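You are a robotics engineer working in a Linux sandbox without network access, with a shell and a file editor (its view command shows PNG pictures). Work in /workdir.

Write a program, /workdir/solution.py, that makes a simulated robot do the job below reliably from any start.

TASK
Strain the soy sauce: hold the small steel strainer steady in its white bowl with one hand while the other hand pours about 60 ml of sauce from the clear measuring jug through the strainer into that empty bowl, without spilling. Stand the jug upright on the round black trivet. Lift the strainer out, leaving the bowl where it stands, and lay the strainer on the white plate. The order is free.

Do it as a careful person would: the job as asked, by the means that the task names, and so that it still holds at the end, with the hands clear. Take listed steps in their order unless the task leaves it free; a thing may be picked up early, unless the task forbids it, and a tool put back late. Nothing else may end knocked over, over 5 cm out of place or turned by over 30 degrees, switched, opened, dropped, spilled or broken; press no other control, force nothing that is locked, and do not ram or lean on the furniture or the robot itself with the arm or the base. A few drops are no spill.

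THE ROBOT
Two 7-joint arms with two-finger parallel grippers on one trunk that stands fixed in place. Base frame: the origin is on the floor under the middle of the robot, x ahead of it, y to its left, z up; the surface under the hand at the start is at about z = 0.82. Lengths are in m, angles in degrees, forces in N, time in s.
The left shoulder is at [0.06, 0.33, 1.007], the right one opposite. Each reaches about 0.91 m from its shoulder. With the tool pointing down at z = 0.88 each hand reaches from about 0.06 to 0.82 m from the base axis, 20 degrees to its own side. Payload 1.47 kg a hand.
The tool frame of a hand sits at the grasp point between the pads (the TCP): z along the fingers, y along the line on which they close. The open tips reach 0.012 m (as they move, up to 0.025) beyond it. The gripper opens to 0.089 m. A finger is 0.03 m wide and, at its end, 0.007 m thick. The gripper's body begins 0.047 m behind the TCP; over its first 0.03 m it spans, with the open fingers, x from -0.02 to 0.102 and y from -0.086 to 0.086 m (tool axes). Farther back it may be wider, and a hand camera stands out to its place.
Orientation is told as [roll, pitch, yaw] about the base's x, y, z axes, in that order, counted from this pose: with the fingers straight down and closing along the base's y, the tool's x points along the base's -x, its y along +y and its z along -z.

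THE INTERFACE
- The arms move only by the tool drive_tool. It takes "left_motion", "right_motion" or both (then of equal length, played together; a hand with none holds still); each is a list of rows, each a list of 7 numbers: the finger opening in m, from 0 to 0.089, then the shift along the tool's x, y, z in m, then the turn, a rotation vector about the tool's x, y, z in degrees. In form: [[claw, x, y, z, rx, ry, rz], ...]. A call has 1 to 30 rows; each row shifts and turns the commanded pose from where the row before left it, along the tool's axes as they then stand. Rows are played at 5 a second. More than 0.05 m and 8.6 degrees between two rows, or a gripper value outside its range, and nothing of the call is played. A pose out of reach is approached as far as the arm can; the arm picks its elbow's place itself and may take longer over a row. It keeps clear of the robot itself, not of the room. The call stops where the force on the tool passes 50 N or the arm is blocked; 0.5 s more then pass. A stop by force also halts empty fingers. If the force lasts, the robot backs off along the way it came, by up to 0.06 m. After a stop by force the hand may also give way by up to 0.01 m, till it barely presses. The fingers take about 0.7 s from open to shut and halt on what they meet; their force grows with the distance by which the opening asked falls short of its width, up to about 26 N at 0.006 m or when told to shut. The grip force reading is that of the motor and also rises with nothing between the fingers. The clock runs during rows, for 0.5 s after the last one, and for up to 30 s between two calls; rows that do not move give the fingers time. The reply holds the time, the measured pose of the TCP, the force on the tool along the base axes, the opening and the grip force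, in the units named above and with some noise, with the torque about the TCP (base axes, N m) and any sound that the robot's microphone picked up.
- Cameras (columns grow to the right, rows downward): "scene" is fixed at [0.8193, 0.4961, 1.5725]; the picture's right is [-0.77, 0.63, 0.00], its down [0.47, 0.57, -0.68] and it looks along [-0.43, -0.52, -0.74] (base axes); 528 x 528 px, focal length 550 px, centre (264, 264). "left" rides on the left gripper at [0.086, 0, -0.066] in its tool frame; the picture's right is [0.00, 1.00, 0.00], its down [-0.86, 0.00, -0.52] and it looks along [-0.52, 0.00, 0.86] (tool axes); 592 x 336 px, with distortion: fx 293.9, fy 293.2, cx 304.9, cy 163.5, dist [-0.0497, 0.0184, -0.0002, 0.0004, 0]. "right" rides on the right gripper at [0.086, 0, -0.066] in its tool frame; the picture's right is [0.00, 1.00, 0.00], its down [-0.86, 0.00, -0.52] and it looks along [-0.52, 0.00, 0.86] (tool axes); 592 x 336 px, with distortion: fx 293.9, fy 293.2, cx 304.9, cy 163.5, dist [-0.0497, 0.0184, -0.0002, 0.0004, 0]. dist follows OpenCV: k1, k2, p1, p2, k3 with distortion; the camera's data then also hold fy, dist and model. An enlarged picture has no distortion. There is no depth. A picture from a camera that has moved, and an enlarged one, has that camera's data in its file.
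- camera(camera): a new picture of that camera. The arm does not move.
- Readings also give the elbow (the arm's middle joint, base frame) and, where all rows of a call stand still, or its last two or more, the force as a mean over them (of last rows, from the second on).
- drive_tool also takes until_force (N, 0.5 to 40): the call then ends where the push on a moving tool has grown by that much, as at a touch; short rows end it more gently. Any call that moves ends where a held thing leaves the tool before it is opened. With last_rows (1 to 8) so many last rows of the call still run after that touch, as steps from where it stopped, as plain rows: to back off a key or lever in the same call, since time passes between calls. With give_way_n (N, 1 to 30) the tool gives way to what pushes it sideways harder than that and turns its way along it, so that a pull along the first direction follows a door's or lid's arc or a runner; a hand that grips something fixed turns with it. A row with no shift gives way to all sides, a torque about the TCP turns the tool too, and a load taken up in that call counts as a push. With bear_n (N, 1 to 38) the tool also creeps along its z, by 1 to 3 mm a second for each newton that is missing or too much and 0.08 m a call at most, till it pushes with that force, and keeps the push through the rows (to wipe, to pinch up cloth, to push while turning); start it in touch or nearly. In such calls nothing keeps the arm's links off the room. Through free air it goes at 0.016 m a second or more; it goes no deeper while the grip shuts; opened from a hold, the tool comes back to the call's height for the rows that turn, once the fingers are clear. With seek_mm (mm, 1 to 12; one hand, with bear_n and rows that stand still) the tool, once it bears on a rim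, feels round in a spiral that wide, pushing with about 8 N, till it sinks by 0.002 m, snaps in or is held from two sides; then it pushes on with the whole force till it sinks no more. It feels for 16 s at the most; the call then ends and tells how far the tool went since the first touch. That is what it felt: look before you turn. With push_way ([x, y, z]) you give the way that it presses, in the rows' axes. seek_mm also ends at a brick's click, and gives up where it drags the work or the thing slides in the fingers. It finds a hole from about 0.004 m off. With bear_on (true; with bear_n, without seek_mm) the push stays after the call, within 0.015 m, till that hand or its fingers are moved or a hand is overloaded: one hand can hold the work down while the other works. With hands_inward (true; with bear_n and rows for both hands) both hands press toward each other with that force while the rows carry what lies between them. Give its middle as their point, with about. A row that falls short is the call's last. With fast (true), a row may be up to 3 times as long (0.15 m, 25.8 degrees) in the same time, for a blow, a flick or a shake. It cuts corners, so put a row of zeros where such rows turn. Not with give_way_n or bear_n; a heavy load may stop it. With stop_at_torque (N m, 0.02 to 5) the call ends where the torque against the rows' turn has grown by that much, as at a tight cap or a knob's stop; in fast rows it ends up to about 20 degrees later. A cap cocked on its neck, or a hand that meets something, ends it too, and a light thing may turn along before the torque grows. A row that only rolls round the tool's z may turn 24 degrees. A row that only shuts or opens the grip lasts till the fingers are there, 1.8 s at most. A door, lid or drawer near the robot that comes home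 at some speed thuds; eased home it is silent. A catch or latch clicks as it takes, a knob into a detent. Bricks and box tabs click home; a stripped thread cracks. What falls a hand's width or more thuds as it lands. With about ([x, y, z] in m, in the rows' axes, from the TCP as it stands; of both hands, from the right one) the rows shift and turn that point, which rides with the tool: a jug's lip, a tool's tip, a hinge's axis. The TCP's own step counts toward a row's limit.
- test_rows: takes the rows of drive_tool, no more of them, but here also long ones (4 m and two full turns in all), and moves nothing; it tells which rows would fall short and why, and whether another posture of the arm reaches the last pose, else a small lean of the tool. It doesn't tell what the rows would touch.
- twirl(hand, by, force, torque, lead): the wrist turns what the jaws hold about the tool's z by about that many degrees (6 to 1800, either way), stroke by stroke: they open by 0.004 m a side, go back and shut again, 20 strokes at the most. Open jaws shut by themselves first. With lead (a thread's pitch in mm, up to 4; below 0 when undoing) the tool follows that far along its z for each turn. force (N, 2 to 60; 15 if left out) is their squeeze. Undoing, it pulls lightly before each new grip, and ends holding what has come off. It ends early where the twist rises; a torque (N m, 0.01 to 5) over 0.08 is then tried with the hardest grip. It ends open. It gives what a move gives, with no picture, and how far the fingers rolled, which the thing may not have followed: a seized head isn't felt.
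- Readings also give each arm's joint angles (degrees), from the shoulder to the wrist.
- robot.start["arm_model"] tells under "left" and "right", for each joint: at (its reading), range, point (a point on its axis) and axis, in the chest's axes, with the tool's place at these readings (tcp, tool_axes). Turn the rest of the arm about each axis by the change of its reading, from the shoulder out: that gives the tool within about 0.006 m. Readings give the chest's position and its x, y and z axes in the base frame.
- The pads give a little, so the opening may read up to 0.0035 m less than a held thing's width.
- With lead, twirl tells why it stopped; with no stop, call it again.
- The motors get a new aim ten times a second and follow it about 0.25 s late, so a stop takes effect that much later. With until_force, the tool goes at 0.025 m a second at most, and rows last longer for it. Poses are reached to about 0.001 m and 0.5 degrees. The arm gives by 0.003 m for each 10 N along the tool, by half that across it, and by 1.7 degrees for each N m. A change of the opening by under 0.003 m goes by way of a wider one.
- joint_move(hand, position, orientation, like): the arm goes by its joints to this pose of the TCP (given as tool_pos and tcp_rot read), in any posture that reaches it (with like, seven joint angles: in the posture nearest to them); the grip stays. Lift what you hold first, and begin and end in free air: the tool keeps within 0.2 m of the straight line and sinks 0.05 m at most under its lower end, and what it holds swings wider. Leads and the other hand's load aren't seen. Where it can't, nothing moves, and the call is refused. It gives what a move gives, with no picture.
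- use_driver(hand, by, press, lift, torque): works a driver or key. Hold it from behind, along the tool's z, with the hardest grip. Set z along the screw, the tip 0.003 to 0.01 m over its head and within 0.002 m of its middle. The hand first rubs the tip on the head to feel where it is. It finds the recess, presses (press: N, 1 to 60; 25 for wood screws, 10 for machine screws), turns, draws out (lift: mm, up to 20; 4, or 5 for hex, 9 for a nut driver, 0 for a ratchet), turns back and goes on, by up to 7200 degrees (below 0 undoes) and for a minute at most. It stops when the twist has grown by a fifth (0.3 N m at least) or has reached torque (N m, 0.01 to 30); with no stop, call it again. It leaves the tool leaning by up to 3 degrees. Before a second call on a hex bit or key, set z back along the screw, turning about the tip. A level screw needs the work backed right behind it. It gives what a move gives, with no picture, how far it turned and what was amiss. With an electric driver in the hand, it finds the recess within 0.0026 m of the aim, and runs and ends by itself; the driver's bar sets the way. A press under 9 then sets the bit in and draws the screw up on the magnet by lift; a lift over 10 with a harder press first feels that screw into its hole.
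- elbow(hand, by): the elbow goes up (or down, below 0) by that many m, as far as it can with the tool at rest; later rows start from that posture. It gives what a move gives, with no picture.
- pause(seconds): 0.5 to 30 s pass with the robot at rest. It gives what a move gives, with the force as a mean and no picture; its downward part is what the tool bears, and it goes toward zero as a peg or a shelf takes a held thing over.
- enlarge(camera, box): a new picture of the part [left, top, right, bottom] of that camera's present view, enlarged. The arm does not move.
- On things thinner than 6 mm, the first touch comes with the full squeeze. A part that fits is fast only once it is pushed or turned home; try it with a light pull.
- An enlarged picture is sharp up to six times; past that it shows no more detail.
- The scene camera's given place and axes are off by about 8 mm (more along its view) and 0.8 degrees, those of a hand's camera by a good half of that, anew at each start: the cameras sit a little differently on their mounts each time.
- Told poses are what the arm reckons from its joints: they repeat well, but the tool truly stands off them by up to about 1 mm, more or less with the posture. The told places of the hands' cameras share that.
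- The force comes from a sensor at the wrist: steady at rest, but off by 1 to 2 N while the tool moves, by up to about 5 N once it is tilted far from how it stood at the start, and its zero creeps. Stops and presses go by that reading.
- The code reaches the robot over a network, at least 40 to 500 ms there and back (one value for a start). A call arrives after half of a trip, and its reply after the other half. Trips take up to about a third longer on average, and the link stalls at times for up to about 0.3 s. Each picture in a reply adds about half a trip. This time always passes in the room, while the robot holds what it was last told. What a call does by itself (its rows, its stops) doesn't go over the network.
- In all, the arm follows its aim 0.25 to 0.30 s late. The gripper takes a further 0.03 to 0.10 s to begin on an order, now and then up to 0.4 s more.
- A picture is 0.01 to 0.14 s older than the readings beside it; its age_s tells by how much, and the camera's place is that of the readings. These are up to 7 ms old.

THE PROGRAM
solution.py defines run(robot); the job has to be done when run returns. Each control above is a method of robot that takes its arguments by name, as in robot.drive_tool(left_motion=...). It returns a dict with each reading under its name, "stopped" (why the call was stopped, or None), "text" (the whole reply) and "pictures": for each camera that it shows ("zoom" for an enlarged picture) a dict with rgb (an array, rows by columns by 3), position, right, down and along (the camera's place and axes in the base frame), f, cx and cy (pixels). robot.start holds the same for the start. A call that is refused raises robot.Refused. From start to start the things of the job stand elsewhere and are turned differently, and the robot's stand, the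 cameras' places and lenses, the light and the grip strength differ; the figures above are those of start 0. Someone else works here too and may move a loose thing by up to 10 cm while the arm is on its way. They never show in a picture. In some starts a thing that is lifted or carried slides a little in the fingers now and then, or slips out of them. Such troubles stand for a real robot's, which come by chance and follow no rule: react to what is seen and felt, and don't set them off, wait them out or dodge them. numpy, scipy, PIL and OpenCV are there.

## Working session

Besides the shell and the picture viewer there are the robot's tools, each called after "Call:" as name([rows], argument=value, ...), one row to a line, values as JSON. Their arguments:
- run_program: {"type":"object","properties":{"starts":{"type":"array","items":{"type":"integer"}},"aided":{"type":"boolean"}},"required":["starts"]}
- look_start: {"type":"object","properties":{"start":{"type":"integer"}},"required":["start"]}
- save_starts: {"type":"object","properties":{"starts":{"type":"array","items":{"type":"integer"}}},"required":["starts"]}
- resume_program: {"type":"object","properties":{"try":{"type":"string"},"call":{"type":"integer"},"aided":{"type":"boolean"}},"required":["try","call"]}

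Start 0 reads:
t: 0.0
left_tool_pos: [0.3464, 0.1831, 1.1849]
left_tcp_rot: [0.0, 0.0, 0.0]
left_ft_force: [0.0, 0.0, 0.0]
left_moment: [0.0, 0.0, 0.0]
left_opening: 0.0889
left_grip_force: 0.0
left_joint angles: [62.4, -28.5, -22.8, 104.7, -10.9, 101.7, -140.1]
left_elbow: [0.0331, 0.425, 1.288]
right_tool_pos: [0.3827, -0.0824, 1.1342]
right_tcp_rot: [0.0, 0.0, 0.0]
right_ft_force: [0.0, 0.0, 0.0]
right_moment: [0.0, 0.0, 0.0]
right_opening: 0.0889
right_grip_force: 0.0
right_joint angles: [43.3, -12.5, -4.9, 102.6, -1.1, 89.8, -141.5]
right_elbow: [0.0539, -0.3419, 1.3042]
chest position: [0.0002, 0.0, 1.007]
chest axes: [[1.0, -0.0002, 0.0], [0.0002, 1.0, 0.0], [0.0, 0.0, 1.0]]
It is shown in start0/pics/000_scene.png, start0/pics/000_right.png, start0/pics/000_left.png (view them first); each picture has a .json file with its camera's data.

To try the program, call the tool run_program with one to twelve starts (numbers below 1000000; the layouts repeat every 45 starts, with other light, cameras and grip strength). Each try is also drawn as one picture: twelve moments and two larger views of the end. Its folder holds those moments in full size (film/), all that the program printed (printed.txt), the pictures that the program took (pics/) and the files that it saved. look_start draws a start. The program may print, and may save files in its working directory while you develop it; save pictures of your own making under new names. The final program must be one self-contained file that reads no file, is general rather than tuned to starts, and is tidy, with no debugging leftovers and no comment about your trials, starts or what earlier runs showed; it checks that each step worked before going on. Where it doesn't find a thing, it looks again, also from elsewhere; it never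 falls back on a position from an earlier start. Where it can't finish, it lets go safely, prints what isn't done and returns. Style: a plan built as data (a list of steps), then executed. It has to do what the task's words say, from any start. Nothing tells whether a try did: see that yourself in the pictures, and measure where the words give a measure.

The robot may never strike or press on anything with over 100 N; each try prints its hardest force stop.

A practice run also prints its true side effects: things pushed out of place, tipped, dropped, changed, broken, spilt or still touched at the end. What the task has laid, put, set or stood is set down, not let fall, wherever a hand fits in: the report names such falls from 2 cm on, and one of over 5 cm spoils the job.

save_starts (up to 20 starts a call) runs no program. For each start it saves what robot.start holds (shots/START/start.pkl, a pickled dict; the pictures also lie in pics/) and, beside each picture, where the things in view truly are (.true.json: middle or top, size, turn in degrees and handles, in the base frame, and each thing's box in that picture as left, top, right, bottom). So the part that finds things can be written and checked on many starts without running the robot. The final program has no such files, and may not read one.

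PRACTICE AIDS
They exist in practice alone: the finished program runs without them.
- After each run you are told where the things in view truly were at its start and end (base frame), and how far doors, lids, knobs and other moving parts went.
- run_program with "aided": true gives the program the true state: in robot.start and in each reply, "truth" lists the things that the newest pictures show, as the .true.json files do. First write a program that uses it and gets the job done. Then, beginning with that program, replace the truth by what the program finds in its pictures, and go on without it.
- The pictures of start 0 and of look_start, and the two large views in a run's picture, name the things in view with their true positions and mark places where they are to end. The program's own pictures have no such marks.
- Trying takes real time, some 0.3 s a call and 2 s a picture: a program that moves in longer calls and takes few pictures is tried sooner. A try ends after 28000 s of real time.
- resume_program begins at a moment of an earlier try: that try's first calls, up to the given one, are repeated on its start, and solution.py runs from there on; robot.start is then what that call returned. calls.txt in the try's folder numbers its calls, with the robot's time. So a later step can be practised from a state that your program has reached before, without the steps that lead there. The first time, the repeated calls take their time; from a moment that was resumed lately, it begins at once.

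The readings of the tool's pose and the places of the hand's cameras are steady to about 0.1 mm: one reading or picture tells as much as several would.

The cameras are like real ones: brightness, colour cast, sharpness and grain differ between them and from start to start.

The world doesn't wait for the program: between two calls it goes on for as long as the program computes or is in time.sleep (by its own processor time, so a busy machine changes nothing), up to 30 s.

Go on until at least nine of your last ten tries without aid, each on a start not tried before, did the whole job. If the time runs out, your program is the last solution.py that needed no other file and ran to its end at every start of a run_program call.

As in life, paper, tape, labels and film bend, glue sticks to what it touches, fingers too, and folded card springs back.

```bash
cd /workdir; ls -laR . | head -50; cat start0/pics/*.json; nproc; free -g; python3 -c "import cv2, scipy, numpy; print(cv2.__version__, scipy.__version__, numpy.__version__)"; pip list 2>/dev/null | head -80
```

```text
.:
total 16
drwxr-xr-x  4 agent agent 4096 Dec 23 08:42 .
drwxr-xr-x 22 root  root  4096 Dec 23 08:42 ..
drwxr-xr-x  2 agent agent 4096 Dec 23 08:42 pics
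drwxr-xr-x  3 agent agent 4096 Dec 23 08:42 start0

./pics:
total 8
drwxr-xr-x 2 agent agent 4096 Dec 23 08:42 .
drwxr-xr-x 4 agent agent 4096 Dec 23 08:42 ..

./start0:
total 12
drwxr-xr-x 3 agent agent 4096 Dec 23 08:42 .
drwxr-xr-x 4 agent agent 4096 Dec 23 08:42 ..
drwxr-xr-x 2 agent agent 4096 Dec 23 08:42 pics

./start0/pics:
total 1004
drwxr-xr-x 2 agent agent   4096 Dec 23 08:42 .
drwxr-xr-x 3 agent agent   4096 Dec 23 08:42 ..
-rw-r--r-- 1 agent agent    276 Jan  1  1970 000_left.json
-rw-r--r-- 1 agent agent 270240 Jan  1  1970 000_left.png
-rw-r--r-- 1 agent agent    276 Jan  1  1970 000_right.json
-rw-r--r-- 1 agent agent 288217 Jan  1  1970 000_right.png
-rw-r--r-- 1 agent agent    196 Jan  1  1970 000_scene.json
-rw-r--r-- 1 agent agent 443909 Jan  1  1970 000_scene.png
{"position": [0.2601, 0.1826, 1.2511], "right": [-0.0002, 1.0, -0.0007], "down": [0.8559, 0.0006, 0.5172], "along": [0.5172, -0.0005, -0.8559], "f": 293.9, "cx": 304.9, "cy": 163.5, "fy": 293.2, "dist": [-0.0497, 0.0184, -0.0002, 0.0004, 0], "model": "radial", "age_s": 0.084}{"position": [0.2968, -0.0817, 1.2003], "right": [-0.0003, 1.0, -0.001], "down": [0.8555, 0.0007, 0.5177], "along": [0.5177, -0.0007, -0.8555], "f": 293.9, "cx": 304.9, "cy": 163.5, "fy": 293.2, "dist": [-0.0497, 0.0184, -0.0002, 0.0004, 0], "model": "radial", "age_s": 0.096}{"position": [0.8193, 0.4961, 1.5725], "right": [-0.7729, 0.6345, 0.0], "down": [0.4667, 0.5684, -0.6776], "along": [-0.43, -0.5237, -0.7354], "f": 549.9, "cx": 264.0, "cy": 264.0, "age_s": 0.068}2
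               total        used        free      shared  buff/cache   available
Mem:               3           0           3           0           0           3
Swap:              0           0           0
4.12.0 1.16.1 2.3.5
```

View /workdir/start0/pics/000_scene.png

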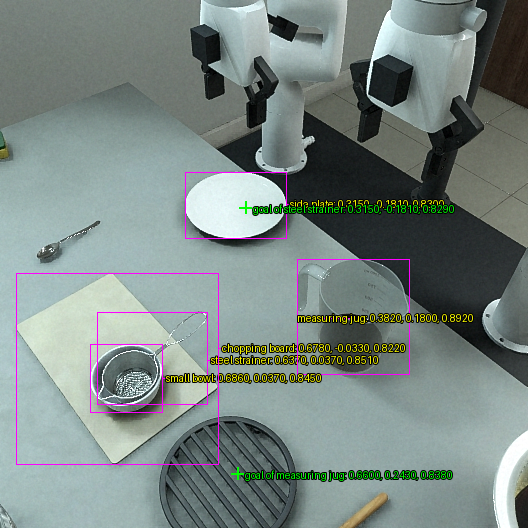

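View /workdir/start0/pics/000_right.png

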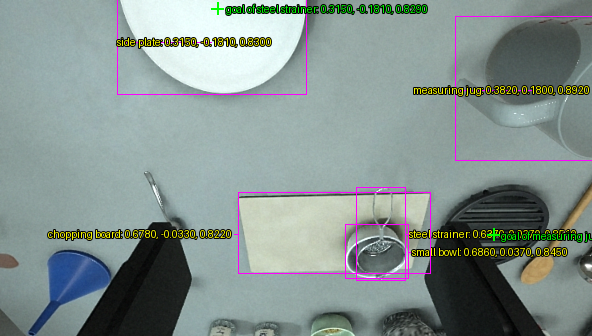

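View /workdir/start0/pics/000_left.png

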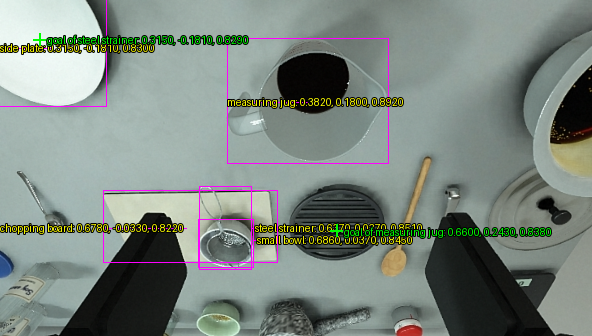

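Call:
save_starts(starts=[0,1,2,3,4,5,6,7,8,9,10,11,12,13,14,15,16,17,18,19])

```text
shots/0: start.pkl, pics/000_scene.true.json, pics/000_right.true.json, pics/000_left.true.json
shots/1: start.pkl, pics/000_scene.true.json, pics/000_right.true.json, pics/000_left.true.json
shots/2: start.pkl, pics/000_scene.true.json, pics/000_right.true.json, pics/000_left.true.json
shots/3: start.pkl, pics/000_scene.true.json, pics/000_right.true.json, pics/000_left.true.json
shots/4: start.pkl, pics/000_scene.true.json, pics/000_right.true.json, pics/000_left.true.json
shots/5: start.pkl, pics/000_scene.true.json, pics/000_right.true.json, pics/000_left.true.json
shots/6: start.pkl, pics/000_scene.true.json, pics/000_right.true.json, pics/000_left.true.json
shots/7: start.pkl, pics/000_scene.true.json, pics/000_right.true.json, pics/000_left.true.json
shots/8: start.pkl, pics/000_scene.true.json, pics/000_right.true.json, pics/000_left.true.json
shots/9: start.pkl, pics/000_scene.true.json, pics/000_right.true.json, pics/000_left.true.json
shots/10: start.pkl, pics/000_scene.true.json, pics/000_right.true.json, pics/000_left.true.json
shots/11: start.pkl, pics/000_scene.true.json, pics/000_right.true.json, pics/000_left.true.json
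shots/12: start.pkl, pics/000_scene.true.json, pics/000_right.true.json, pics/000_left.true.json
shots/13: start.pkl, pics/000_scene.true.json, pics/000_right.true.json, pics/000_left.true.json
shots/14: start.pkl, pics/000_scene.true.json, pics/000_right.true.json, pics/000_left.true.json
shots/15: start.pkl, pics/000_scene.true.json, pics/000_right.true.json, pics/000_left.true.json
shots/16: start.pkl, pics/000_scene.true.json, pics/000_right.true.json, pics/000_left.true.json
shots/17: start.pkl, pics/000_scene.true.json, pics/000_right.true.json, pics/000_left.true.json
shots/18: start.pkl, pics/000_scene.true.json, pics/000_right.true.json, pics/000_left.true.json
shots/19: start.pkl, pics/000_scene.true.json, pics/000_right.true.json, pics/000_left.true.json
```

```bash
cd /workdir; ls shots/0 shots/0/pics; cat shots/0/pics/000_scene.true.json; echo; python3 -c "
import pickle
d=pickle.load(open('shots/0/start.pkl','rb'))
for k,v in d.items():
    if k=='pictures':
        for c,p in v.items(): print(c,{a:(b.shape if hasattr(b,'shape') else b) for a,b in p.items()})
    else: print(k,repr(v))
"
```

```text
shots/0:
pics
start.pkl

shots/0/pics:
000_left.json
000_left.png
000_left.true.json
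000_right.json
000_right.png
000_right.true.json
000_scene.json
000_scene.png
000_scene.true.json
{"time_s": 0.0, "things": [{"name": "steel strainer", "centre": [0.637, 0.037, 0.851], "size": [0.203, 0.081, 0.046], "yaw": -173.0, "tilt": 0, "foot_top_z": [0.828, 0.874], "box": [97, 312, 207, 404]}, {"name": "measuring jug", "centre": [0.382, 0.18, 0.892], "size": [0.173, 0.12, 0.145], "yaw": -76.0, "tilt": 0, "foot_top_z": [0.82, 0.965], "handles": [[0.401, 0.102, 0.9]], "box": [297, 259, 409, 374]}, {"name": "small bowl", "centre": [0.686, 0.037, 0.845], "size": [0.102, 0.102, 0.042], "yaw": 91.0, "tilt": 0, "foot_top_z": [0.824, 0.866], "box": [90, 344, 162, 412]}, {"name": "trivet", "top": [0.66, 0.243, 0.838], "size": [0.122, 0.122], "yaw": -90.0}, {"name": "side plate", "centre": [0.315, -0.181, 0.83], "size": [0.2, 0.197, 0.02], "yaw": -19.0, "tilt": 0, "foot_top_z": [0.82, 0.84], "box": [185, 172, 286, 238]}, {"name": "chopping board", "centre": [0.678, -0.033, 0.822], "size": [0.31, 0.183, 0.004], "yaw": 91.0, "tilt": 0, "foot_top_z": [0.82, 0.824], "box": [16, 273, 218, 464]}]}
stopped None
text 't: 0.0\nleft_tool_pos: [0.3464, 0.1831, 1.1849]\nleft_tcp_rot: [0.0, 0.0, 0.0]\nleft_ft_force: [0.0, 0.0, 0.0]\nleft_moment: [0.0, 0.0, 0.0]\nleft_opening: 0.0889\nleft_grip_force: 0.0\nleft_joint angles: [62.4, -28.5, -22.8, 104.7, -10.9, 101.7, -140.1]\nleft_elbow: [0.0331, 0.425, 1.288]\nright_tool_pos: [0.3827, -0.0824, 1.1342]\nright_tcp_rot: [0.0, 0.0, 0.0]\nright_ft_force: [0.0, 0.0, 0.0]\nright_moment: [0.0, 0.0, 0.0]\nright_opening: 0.0889\nright_grip_force: 0.0\nright_joint angles: [43.3, -12.5, -4.9, 102.6, -1.1, 89.8, -141.5]\nright_elbow: [0.0539, -0.3419, 1.3042]\nchest position: [0.0002, 0.0, 1.007]\nchest axes: [[1.0, -0.0002, 0.0], [0.0002, 1.0, 0.0],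 [0.0, 0.0, 1.0]]'
t 0.0
left_tool_pos [0.3464, 0.1831, 1.1849]
left_tcp_rot [0.0, 0.0, 0.0]
left_ft_force [0.0, 0.0, 0.0]
left_moment [0.0, 0.0, 0.0]
left_opening 0.0889
left_grip_force 0.0
left_joint angles [62.4, -28.5, -22.8, 104.7, -10.9, 101.7, -140.1]
left_elbow [0.0331, 0.425, 1.288]
right_tool_pos [0.3827, -0.0824, 1.1342]
right_tcp_rot [0.0, 0.0, 0.0]
right_ft_force [0.0, 0.0, 0.0]
right_moment [0.0, 0.0, 0.0]
right_opening 0.0889
right_grip_force 0.0
right_joint angles [43.3, -12.5, -4.9, 102.6, -1.1, 89.8, -141.5]
right_elbow [0.0539, -0.3419, 1.3042]
chest position [0.0002, 0.0, 1.007]
chest axes [[1.0, -0.0002, 0.0], [0.0002, 1.0, 0.0], [0.0, 0.0, 1.0]]
scene {'position': (3,), 'right': (3,), 'down': (3,), 'along': (3,), 'f': 549.9, 'cx': 264.0, 'cy': 264.0, 'age_s': 0.068, 'rgb': (528, 528, 3)}
right {'position': (3,), 'right': (3,), 'down': (3,), 'along': (3,), 'f': 293.9, 'cx': 304.9, 'cy': 163.5, 'fy': 293.2, 'dist': (5,), 'model': 'radial', 'age_s': 0.096, 'rgb': (336, 592, 3)}
left {'position': (3,), 'right': (3,), 'down': (3,), 'along': (3,), 'f': 293.9, 'cx': 304.9, 'cy': 163.5, 'fy': 293.2, 'dist': (5,), 'model': 'radial', 'age_s': 0.084, 'rgb': (336, 592, 3)}
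arm_model {'left': {'at': [62.37, -28.47, -22.79, 104.68, -10.87, 101.69, -140.14], 'range': [[-175.0, 175.0], [-116.0, 118.0], [-175.0, 175.0], [-3.0, 181.0], [-175.0, 175.0], [-95.0, 178.0], [-175.0, 175.0]], 'point': [[0.06, 0.33, 0.0], [0.06, 0.33, 0.0], [-0.0048, 0.4538, 0.2576], [0.033, 0.4255, 0.2806], [0.2879, 0.2316, 0.4245], [0.2879, 0.2316, 0.4245], [0.3463, 0.1829, 0.3275]], 'axis': [[0.0, 0.0, -1.0], [0.8859, 0.4638, 0.0], [0.2211, -0.4224, -0.879], [0.6588, 0.7293, -0.1847], [-0.7517, 0.6277, -0.2024], [0.641, 0.7675, 0.0001], [0.0002, -0.0002, 1.0]], 'slides': [False, False, False, False, False, False, False], 'tcp': [0.3462, 0.1829, 0.1777], 'tool_axes': [[-1.0, 0.0002, 0.0002], [0.0002, 1.0, 0.0002], [-0.0002, 0.0002, -1.0]]}, 'right': {'at': [43.3, -12.53, -4.94, 102.63, -1.07, 89.84, -141.52], 'range': [[-175.0, 175.0], [-116.0, 118.0], [-175.0, 175.0], [-3.0, 181.0], [-175.0, 175.0], [-95.0, 178.0], [-175.0, 175.0]], 'point': [[0.06, -0.33, 0.0], [0.06, -0.33, 0.0], [0.0137, -0.3736, 0.286], [0.054, -0.3419, 0.2974], [0.3232, -0.1297, 0.374], [0.3232, -0.1297, 0.374], [0.3827, -0.0824, 0.277]], 'axis': [[0.0, 0.0, 1.0], [-0.6858, 0.7278, 0.0], [-0.1579, -0.1488, 0.9762], [-0.6221, 0.7827, 0.0187], [0.7828, 0.6223, -0.0026], [-0.6223, 0.7828, 0.0], [0.0002, 0.0001, -1.0]], 'slides': [False, False, False, False, False, False, False], 'tcp': [0.3827, -0.0824, 0.1272], 'tool_axes': [[-1.0, 0.0, -0.0002], [0.0, 1.0, 0.0001], [0.0002, 0.0001, -1.0]]}}
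```

Call:
save_starts(starts=[20,21,22,23,24,25,26,27,28,29,30,31,32,33,34,35,36,37,38,39])

```text
shots/20: start.pkl, pics/000_scene.true.json, pics/000_right.true.json, pics/000_left.true.json
shots/21: start.pkl, pics/000_scene.true.json, pics/000_right.true.json, pics/000_left.true.json
shots/22: start.pkl, pics/000_scene.true.json, pics/000_right.true.json, pics/000_left.true.json
shots/23: start.pkl, pics/000_scene.true.json, pics/000_right.true.json, pics/000_left.true.json
shots/24: start.pkl, pics/000_scene.true.json, pics/000_right.true.json, pics/000_left.true.json
shots/25: start.pkl, pics/000_scene.true.json, pics/000_right.true.json, pics/000_left.true.json
shots/26: start.pkl, pics/000_scene.true.json, pics/000_right.true.json, pics/000_left.true.json
shots/27: start.pkl, pics/000_scene.true.json, pics/000_right.true.json, pics/000_left.true.json
shots/28: start.pkl, pics/000_scene.true.json, pics/000_right.true.json, pics/000_left.true.json
shots/29: start.pkl, pics/000_scene.true.json, pics/000_right.true.json, pics/000_left.true.json
shots/30: start.pkl, pics/000_scene.true.json, pics/000_right.true.json, pics/000_left.true.json
shots/31: start.pkl, pics/000_scene.true.json, pics/000_right.true.json, pics/000_left.true.json
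shots/32: start.pkl, pics/000_scene.true.json, pics/000_right.true.json, pics/000_left.true.json
shots/33: start.pkl, pics/000_scene.true.json, pics/000_right.true.json, pics/000_left.true.json
shots/34: start.pkl, pics/000_scene.true.json, pics/000_right.true.json, pics/000_left.true.json
shots/35: start.pkl, pics/000_scene.true.json, pics/000_right.true.json, pics/000_left.true.json
shots/36: start.pkl, pics/000_scene.true.json, pics/000_right.true.json, pics/000_left.true.json
shots/37: start.pkl, pics/000_scene.true.json, pics/000_right.true.json, pics/000_left.true.json
shots/38: start.pkl, pics/000_scene.true.json, pics/000_right.true.json, pics/000_left.true.json
shots/39: start.pkl, pics/000_scene.true.json, pics/000_right.true.json, pics/000_left.true.json
```

Call:
save_starts(starts=[40,41,42,43,44,45,46,47,48,49,50,51,52,53,54,55,56,57,58,59])

```text
shots/40: start.pkl, pics/000_scene.true.json, pics/000_right.true.json, pics/000_left.true.json
shots/41: start.pkl, pics/000_scene.true.json, pics/000_right.true.json, pics/000_left.true.json
shots/42: start.pkl, pics/000_scene.true.json, pics/000_right.true.json, pics/000_left.true.json
shots/43: start.pkl, pics/000_scene.true.json, pics/000_right.true.json, pics/000_left.true.json
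shots/44: start.pkl, pics/000_scene.true.json, pics/000_right.true.json, pics/000_left.true.json
shots/45: start.pkl, pics/000_scene.true.json, pics/000_right.true.json, pics/000_left.true.json
shots/46: start.pkl, pics/000_scene.true.json, pics/000_right.true.json, pics/000_left.true.json
shots/47: start.pkl, pics/000_scene.true.json, pics/000_right.true.json, pics/000_left.true.json
shots/48: start.pkl, pics/000_scene.true.json, pics/000_right.true.json, pics/000_left.true.json
shots/49: start.pkl, pics/000_scene.true.json, pics/000_right.true.json, pics/000_left.true.json
shots/50: start.pkl, pics/000_scene.true.json, pics/000_right.true.json, pics/000_left.true.json
shots/51: start.pkl, pics/000_scene.true.json, pics/000_right.true.json, pics/000_left.true.json
shots/52: start.pkl, pics/000_scene.true.json, pics/000_right.true.json, pics/000_left.true.json
shots/53: start.pkl, pics/000_scene.true.json, pics/000_right.true.json, pics/000_left.true.json
shots/54: start.pkl, pics/000_scene.true.json, pics/000_right.true.json, pics/000_left.true.json
shots/55: start.pkl, pics/000_scene.true.json, pics/000_right.true.json, pics/000_left.true.json
shots/56: start.pkl, pics/000_scene.true.json, pics/000_right.true.json, pics/000_left.true.json
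shots/57: start.pkl, pics/000_scene.true.json, pics/000_right.true.json, pics/000_left.true.json
shots/58: start.pkl, pics/000_scene.true.json, pics/000_right.true.json, pics/000_left.true.json
shots/59: start.pkl, pics/000_scene.true.json, pics/000_right.true.json, pics/000_left.true.json
```

```bash
cd /workdir; mkdir -p dev; cat > dev/common.py <<'E'
import json,pickle,numpy as np
def truth(s):
    T={}
    for c in ['scene','left','right']:
        for t in json.load(open(f'/workdir/shots/{s}/pics/000_{c}.true.json'))['things']:
            T.setdefault(t['name'],t)
    return T
def start(s): return pickle.load(open(f'/workdir/shots/{s}/start.pkl','rb'))
E
cd dev; python3 -c "
from common import *
for s in range(60):
    T=truth(s); d=start(s)
    def f(n):
        t=T.get(n)
        if not t: return n+' NONE'
        c=t.get('centre',t.get('top'))
        return '%6.3f %6.3f %5.3f y%5.0f'%(*c,t['yaw'])
    print(s,'S',f('steel strainer'),'|B',f('small bowl'),'|J',f('measuring jug'),'|T',f('trivet'),'|P',f('side plate'), set(T)-{'steel strainer','small bowl','measuring jug','trivet','side plate','chopping board'})
print()
for s in range(0,60,3):
    T=truth(s); d=start(s)
    print(s,[ (n[:5],t['size']) for n,t in T.items()], d['pictures']['scene']['position'], d['chest position'],d['left_tool_pos'],d['right_tool_pos'])
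"
python3 -c "
from PIL import Image
for k in range(3):
    im=Image.new('RGB',(528*4//1,528*4))
    for i in range(16):
        im.paste(Image.open(f'/workdir/shots/{k*16+i}/pics/000_scene.png'),((i%4)*528,(i//4)*528))
    im.resize((1600,1600)).save(f'/workdir/dev/m{k}.png')
"
```

```text
0 S  0.637  0.037 0.851 y -173 |B  0.686  0.037 0.845 y   91 |J  0.382  0.180 0.892 y  -76 |T  0.660  0.243 0.838 y  -90 |P  0.315 -0.181 0.830 y  -19 set()
1 S  0.659  0.005 0.851 y -173 |B  0.708  0.005 0.845 y   91 |J  0.413  0.061 0.892 y   61 |T  0.682  0.210 0.838 y  -90 |P  0.432 -0.200 0.830 y  -90 {'aluminium pot'}
2 S  0.605  0.005 0.851 y -173 |B  0.654  0.005 0.845 y   91 |J  0.358  0.013 0.892 y  -31 |T  0.614  0.202 0.838 y  177 |P  0.350 -0.266 0.830 y   -4 {'wooden spoon', 'aluminium pot'}
3 S  0.737  0.035 0.851 y -173 |B  0.786  0.035 0.845 y   91 |J  0.447  0.098 0.892 y -102 |T  0.680  0.216 0.838 y   92 |P  0.428 -0.225 0.830 y   81 set()
4 S  0.653  0.005 0.851 y -173 |B  0.702  0.005 0.845 y   92 |J  0.383  0.322 0.892 y   86 |T  0.676  0.210 0.838 y  -90 |P  0.355 -0.149 0.830 y   -5 {'teaspoon'}
5 S  0.687  0.042 0.851 y -173 |B  0.736  0.042 0.845 y   91 |J  0.353  0.085 0.892 y  -34 |T  0.710  0.247 0.838 y  -90 |P  0.400 -0.354 0.830 y   74 set()
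6 S  0.668  0.055 0.851 y -173 |B  0.717  0.055 0.845 y   91 |J  0.410  0.331 0.892 y -100 |T  0.637  0.241 0.838 y   -4 |P  0.447 -0.193 0.830 y   96 set()
7 S  0.687  0.105 0.851 y -173 |B  0.736  0.105 0.845 y   91 |J  0.372  0.303 0.892 y  122 |T  0.710  0.310 0.838 y  -90 |P  0.379  0.036 0.830 y   87 {'teaspoon', 'right table drawer'}
8 S  0.658 -0.045 0.851 y -173 |B  0.707 -0.045 0.845 y   91 |J  0.338  0.084 0.892 y   -6 |T  0.606  0.147 0.838 y    3 |P  0.405 -0.206 0.830 y    5 {'aluminium pot'}
9 S  0.612  0.055 0.851 y -173 |B  0.661  0.055 0.845 y   91 |J  0.338  0.110 0.892 y  -74 |T  0.570  0.241 0.838 y -174 |P  0.341 -0.195 0.830 y    0 set()
10 S  0.687 -0.010 0.851 y -173 |B  0.736 -0.010 0.845 y   91 |J  0.389  0.174 0.892 y   19 |T  0.796  0.174 0.838 y   87 |P  0.393 -0.116 0.830 y  -94 {'aluminium pot'}
11 S  0.637 -0.080 0.851 y -173 |B  0.686 -0.080 0.845 y   92 |J  0.322  0.028 0.892 y -114 |T  0.660  0.125 0.838 y  -90 |P  0.335 -0.361 0.830 y  -33 {'wooden spoon', 'aluminium pot'}
12 S  0.637  0.023 0.851 y -173 |B  0.686  0.023 0.845 y   91 |J  0.399  0.060 0.892 y -137 |T  0.660  0.228 0.838 y  -90 |P  0.359 -0.347 0.830 y   96 set()
13 S  0.591  0.005 0.851 y -173 |B  0.640  0.005 0.845 y   91 |J  0.334 -0.027 0.892 y  -85 |T  0.614  0.210 0.838 y  -90 |P  0.331 -0.402 0.830 y  -47 {'teaspoon'}
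14 S  0.687  0.003 0.851 y -173 |B  0.736  0.003 0.845 y   91 |J  0.400  0.144 0.892 y    5 |T  0.679  0.187 0.838 y   -4 |P  0.384 -0.225 0.830 y  -29 {'aluminium pot'}
15 S  0.594  0.055 0.851 y -173 |B  0.643  0.055 0.845 y   91 |J  0.327  0.013 0.892 y  121 |T  0.671  0.238 0.838 y    0 |P  0.316 -0.255 0.830 y  122 {'teaspoon'}
16 S  0.648  0.055 0.851 y -173 |B  0.697  0.055 0.845 y   91 |J  0.390  0.311 0.892 y  116 |T  0.671  0.260 0.838 y  -90 |P  0.386 -0.197 0.830 y -112 set()
17 S  0.737  0.041 0.851 y -173 |B  0.786  0.041 0.845 y   91 |J  0.411  0.147 0.892 y  -49 |T  0.760  0.246 0.838 y  -90 |P  0.475 -0.359 0.830 y  -88 set()
18 S  0.706  0.055 0.851 y -173 |B  0.755  0.055 0.845 y   92 |J  0.444  0.068 0.892 y  -84 |T  0.693  0.249 0.838 y   87 |P  0.470 -0.271 0.830 y  -75 set()
19 S  0.637 -0.005 0.851 y -173 |B  0.686 -0.005 0.845 y   91 |J  0.325  0.071 0.892 y    6 |T  0.638  0.177 0.838 y   87 |P  0.329 -0.261 0.830 y  -94 {'teaspoon'}
20 S  0.649  0.055 0.851 y -173 |B  0.698  0.055 0.845 y   91 |J  0.402  0.066 0.892 y  112 |T  0.672  0.260 0.838 y  -90 |P  0.363 -0.204 0.830 y  105 {'wooden spoon', 'aluminium pot'}
21 S  0.687  0.063 0.851 y -173 |B  0.736  0.063 0.845 y   91 |J  0.446  0.214 0.892 y   -6 |T  0.710  0.268 0.838 y  -90 |P  0.436 -0.282 0.830 y  -52 set()
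22 S  0.737  0.021 0.851 y -173 |B  0.786  0.021 0.845 y   91 |J  0.428  0.186 0.892 y   31 |T  0.760  0.226 0.838 y  -90 |P  0.475 -0.055 0.830 y  -84 {'left table drawer', 'aluminium pot'}
23 S  0.680  0.005 0.851 y -173 |B  0.729  0.005 0.845 y   91 |J  0.451  0.067 0.892 y  -27 |T  0.703  0.210 0.838 y  -90 |P  0.445 -0.402 0.830 y  108 set()
24 S  0.656  0.005 0.851 y -173 |B  0.705  0.005 0.845 y   91 |J  0.423  0.207 0.892 y   75 |T  0.717  0.199 0.838 y  -90 |P  0.426 -0.296 0.830 y   84 set()
25 S  0.571  0.005 0.851 y -173 |B  0.620  0.005 0.845 y   91 |J  0.318  0.151 0.892 y  115 |T  0.629  0.195 0.838 y  172 |P  0.337 -0.272 0.830 y -166 {'sauce ladle', 'teaspoon', 'wooden spoon', 'aluminium pot'}
26 S  0.637 -0.075 0.851 y -173 |B  0.686 -0.075 0.845 y   91 |J  0.397  0.001 0.892 y  -67 |T  0.660  0.130 0.838 y  -90 |P  0.331 -0.423 0.830 y   33 set()
27 S  0.737  0.090 0.851 y -173 |B  0.786  0.090 0.845 y   91 |J  0.376  0.189 0.892 y  101 |T  0.760  0.295 0.838 y  -90 |P  0.391 -0.186 0.830 y  180 {'left table drawer'}
28 S  0.637 -0.021 0.851 y -173 |B  0.686 -0.021 0.845 y   91 |J  0.358 -0.081 0.892 y  -35 |T  0.660  0.184 0.838 y  -90 |P  0.365 -0.365 0.830 y  172 {'aluminium pot'}
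29 S  0.687  0.029 0.851 y -173 |B  0.736  0.029 0.845 y   91 |J  0.501  0.225 0.892 y  -30 |T  0.756  0.220 0.838 y  177 |P  0.426 -0.260 0.830 y  155 set()
30 S  0.637 -0.094 0.851 y -173 |B  0.686 -0.094 0.845 y   91 |J  0.376  0.167 0.892 y   16 |T  0.660  0.111 0.838 y  -90 |P  0.342 -0.310 0.830 y  126 {'wooden spoon', 'aluminium pot'}
31 S  0.737 -0.028 0.851 y -173 |B  0.786 -0.028 0.845 y   91 |J  0.515  0.060 0.892 y  -24 |T  0.760  0.177 0.838 y  -90 |P  0.412 -0.181 0.830 y  163 {'right table drawer'}
32 S  0.613 -0.045 0.851 y -173 |B  0.662 -0.045 0.845 y   92 |J  0.349  0.252 0.892 y   28 |T  0.636  0.160 0.838 y  -90 |P  0.367 -0.155 0.830 y -172 {'teaspoon', 'aluminium pot'}
33 S  0.637  0.001 0.851 y -173 |B  0.686  0.001 0.845 y   91 |J  0.369  0.068 0.892 y   15 |T  0.660  0.207 0.838 y  -90 |P  0.335 -0.252 0.830 y  -26 set()
34 S  0.608  0.055 0.851 y -173 |B  0.657  0.055 0.845 y   92 |J  0.362  0.185 0.892 y   34 |T  0.631  0.260 0.838 y  -90 |P  0.391 -0.234 0.830 y  -87 {'teaspoon'}
35 S  0.737  0.108 0.851 y -173 |B  0.786  0.108 0.845 y   91 |J  0.484  0.116 0.892 y   12 |T  0.760  0.313 0.838 y  -90 |P  0.495 -0.248 0.830 y  161 set()
36 S  0.569  0.005 0.851 y -173 |B  0.618  0.005 0.845 y   91 |J  0.378  0.204 0.892 y  166 |T  0.592  0.210 0.838 y  -90 |P  0.334 -0.226 0.830 y -105 {'teaspoon', 'wooden spoon'}
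37 S  0.687  0.046 0.851 y -173 |B  0.736  0.046 0.845 y   92 |J  0.396  0.313 0.892 y   34 |T  0.710  0.251 0.838 y  -90 |P  0.429 -0.042 0.830 y   91 {'teaspoon', 'aluminium pot'}
38 S  0.687  0.051 0.851 y -173 |B  0.736  0.051 0.845 y   91 |J  0.418  0.251 0.892 y  -26 |T  0.710  0.256 0.838 y  -90 |P  0.413 -0.246 0.830 y -158 set()
39 S  0.687  0.060 0.851 y -173 |B  0.736  0.060 0.845 y   91 |J  0.430  0.276 0.892 y  -32 |T  0.736  0.249 0.838 y    0 |P  0.402 -0.159 0.830 y   25 set()
40 S  0.633  0.055 0.851 y -173 |B  0.682  0.055 0.845 y   92 |J  0.410  0.247 0.892 y  159 |T  0.656  0.260 0.838 y  -90 |P  0.367 -0.134 0.830 y -154 {'sauce ladle', 'teaspoon', 'wooden spoon', 'aluminium pot'}
41 S  0.737 -0.041 0.851 y -173 |B  0.786 -0.041 0.845 y   91 |J  0.421  0.061 0.892 y   68 |T  0.760  0.164 0.838 y  -90 |P  0.429 -0.253 0.830 y -101 {'left table drawer', 'aluminium pot'}
42 S  0.637  0.099 0.851 y -173 |B  0.686  0.099 0.845 y   91 |J  0.393  0.099 0.892 y  172 |T  0.670  0.291 0.838 y  172 |P  0.336 -0.260 0.830 y   -8 {'teaspoon'}
43 S  0.709  0.055 0.851 y -173 |B  0.758  0.055 0.845 y   92 |J  0.407  0.310 0.892 y  -64 |T  0.732  0.260 0.838 y  -90 |P  0.382  0.001 0.830 y  115 {'aluminium pot'}
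44 S  0.687  0.018 0.851 y -173 |B  0.736  0.018 0.845 y   92 |J  0.460  0.321 0.892 y -102 |T  0.710  0.224 0.838 y  -90 |P  0.434 -0.217 0.830 y  165 set()
45 S  0.637  0.037 0.851 y -173 |B  0.686  0.037 0.845 y   91 |J  0.382  0.180 0.892 y  -76 |T  0.660  0.243 0.838 y  -90 |P  0.315 -0.181 0.830 y  -19 set()
46 S  0.659  0.005 0.851 y -173 |B  0.708  0.005 0.845 y   91 |J  0.413  0.061 0.892 y   61 |T  0.682  0.210 0.838 y  -90 |P  0.432 -0.200 0.830 y  -90 {'left table drawer'}
47 S  0.605  0.005 0.851 y -173 |B  0.654  0.005 0.845 y   91 |J  0.358  0.013 0.892 y  -31 |T  0.614  0.202 0.838 y  177 |P  0.350 -0.266 0.830 y   -4 set()
48 S  0.737  0.035 0.851 y -173 |B  0.786  0.035 0.845 y   91 |J  0.447  0.098 0.892 y -102 |T  0.680  0.216 0.838 y   92 |P  0.428 -0.225 0.830 y   81 set()
49 S  0.653  0.005 0.851 y -173 |B  0.702  0.005 0.845 y   92 |J  0.383  0.321 0.892 y   86 |T  0.676  0.210 0.838 y  -90 |P  0.355 -0.149 0.830 y   -5 {'teaspoon', 'aluminium pot', 'right table drawer', 'left table drawer'}
50 S  0.687  0.042 0.851 y -173 |B  0.736  0.042 0.845 y   91 |J  0.353  0.085 0.892 y  -34 |T  0.710  0.247 0.838 y  -90 |P  0.400 -0.354 0.830 y   74 set()
51 S  0.668  0.055 0.851 y -173 |B  0.717  0.055 0.845 y   91 |J  0.410  0.331 0.892 y -100 |T  0.637  0.241 0.838 y   -4 |P  0.447 -0.193 0.830 y   96 set()
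52 S  0.687  0.105 0.851 y -173 |B  0.736  0.105 0.845 y   91 |J  0.372  0.303 0.892 y  122 |T  0.710  0.310 0.838 y  -90 |P  0.379  0.036 0.830 y   87 {'teaspoon', 'right table drawer'}
53 S  0.658 -0.045 0.851 y -173 |B  0.707 -0.045 0.845 y   91 |J  0.338  0.084 0.892 y   -6 |T  0.606  0.147 0.838 y    3 |P  0.405 -0.206 0.830 y    5 set()
54 S  0.612  0.055 0.851 y -173 |B  0.661  0.055 0.845 y   91 |J  0.338  0.110 0.892 y  -74 |T  0.570  0.241 0.838 y -174 |P  0.341 -0.195 0.830 y    0 {'teaspoon'}
55 S  0.687 -0.010 0.851 y -173 |B  0.736 -0.010 0.845 y   91 |J  0.389  0.174 0.892 y   19 |T  0.796  0.174 0.838 y   87 |P  0.393 -0.116 0.830 y  -94 set()
56 S  0.637 -0.080 0.851 y -173 |B  0.686 -0.080 0.845 y   91 |J  0.322  0.028 0.892 y -114 |T  0.660  0.125 0.838 y  -90 |P  0.335 -0.361 0.830 y  -33 set()
57 S  0.637  0.023 0.851 y -173 |B  0.686  0.023 0.845 y   91 |J  0.399  0.060 0.892 y -137 |T  0.660  0.228 0.838 y  -90 |P  0.359 -0.347 0.830 y   96 {'wooden spoon', 'aluminium pot'}
58 S  0.591  0.005 0.851 y -173 |B  0.640  0.005 0.845 y   91 |J  0.334 -0.027 0.892 y  -85 |T  0.614  0.210 0.838 y  -90 |P  0.331 -0.402 0.830 y  -47 set()
59 S  0.687  0.003 0.851 y -173 |B  0.736  0.003 0.845 y   91 |J  0.400  0.144 0.892 y    5 |T  0.679  0.187 0.838 y   -4 |P  0.384 -0.225 0.830 y  -29 set()

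0 [('steel', [0.203, 0.081, 0.046]), ('measu', [0.173, 0.12, 0.145]), ('small', [0.102, 0.102, 0.042]), ('trive', [0.122, 0.122]), ('side ', [0.2, 0.197, 0.02]), ('chopp', [0.31, 0.183, 0.004])] [0.8193 0.4961 1.5725] [0.0002, 0.0, 1.007] [0.3464, 0.1831, 1.1849] [0.3827, -0.0824, 1.1342]
3 [('steel', [0.203, 0.081, 0.046]), ('measu', [0.173, 0.12, 0.145]), ('small', [0.102, 0.102, 0.042]), ('trive', [0.122, 0.122]), ('side ', [0.2, 0.197, 0.02])] [0.6297 0.4737 1.6772] [0.0002, -0.0, 1.007] [0.3555, 0.1643, 1.1484] [0.3609, -0.1512, 1.1724]
6 [('steel', [0.203, 0.081, 0.046]), ('measu', [0.173, 0.12, 0.145]), ('small', [0.102, 0.102, 0.042]), ('trive', [0.122, 0.122]), ('side ', [0.2, 0.197, 0.02])] [0.9869 0.5835 1.4628] [0.0001, 0.0, 1.0069] [0.345, 0.1855, 1.1532] [0.3768, -0.1064, 1.1809]
9 [('steel', [0.203, 0.081, 0.046]), ('measu', [0.173, 0.12, 0.145]), ('small', [0.102, 0.102, 0.042]), ('trive', [0.122, 0.122]), ('side ', [0.2, 0.197, 0.02])] [ 0.8587 -0.5169  1.974 ] [-0.0001, -0.0001, 1.007] [0.3561, 0.1635, 1.1469] [0.3827, -0.0834, 1.1786]
12 [('steel', [0.203, 0.081, 0.046]), ('measu', [0.173, 0.12, 0.145]), ('small', [0.102, 0.102, 0.042]), ('trive', [0.122, 0.122]), ('side ', [0.2, 0.197, 0.02])] [0.7462 0.5084 1.6059] [-0.0001, -0.0001, 1.0069] [0.3539, 0.1685, 1.1183] [0.3588, -0.1563, 1.1505]
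15 [('steel', [0.203, 0.081, 0.046]), ('measu', [0.173, 0.12, 0.145]), ('small', [0.102, 0.102, 0.042]), ('trive', [0.122, 0.122]), ('side ', [0.2, 0.197, 0.02]), ('teasp', [0.14, 0.029, 0.014]), ('chopp', [0.31, 0.183, 0.004])] [0.8484 0.3947 1.6444] [-0.0001, -0.0001, 1.007] [0.4018, 0.2298, 1.1913] [0.3675, -0.1351, 1.1631]
18 [('steel', [0.203, 0.081, 0.046]), ('measu', [0.173, 0.12, 0.145]), ('small', [0.102, 0.102, 0.042]), ('trive', [0.122, 0.122]), ('side ', [0.2, 0.197, 0.02])] [0.9618 1.0352 2.1265] [-0.0001, 0.0, 1.007] [0.3528, 0.1679, 1.1833] [0.3764, -0.1058, 1.1889]
21 [('steel', [0.203, 0.081, 0.046]), ('measu', [0.173, 0.12, 0.145]), ('small', [0.102, 0.102, 0.042]), ('trive', [0.122, 0.122]), ('side ', [0.2, 0.197, 0.02])] [ 0.9531 -0.3732  1.7053] [0.0001, 0.0002, 1.0068] [0.324, 0.2193, 1.1917] [0.3644, -0.144, 1.1836]
24 [('steel', [0.203, 0.081, 0.046]), ('measu', [0.173, 0.12, 0.145]), ('small', [0.102, 0.102, 0.042]), ('trive', [0.122, 0.122]), ('side ', [0.2, 0.197, 0.02])] [0.8199 0.5815 1.4648] [-0.0002, -0.0002, 1.0071] [0.3569, 0.1616, 1.2043] [0.3517, -0.1728, 1.177]Traceback (most recent call last):
  File "<string>", line 14, in <module>
    print(s,[ (n[:5],t['size']) for n,t in T.items()], d['pictures']['scene']['position'], d['chest position'],d['left_tool_pos'],d['right_tool_pos'])
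                     ~^^^^^^^^
KeyError: 'size'
```

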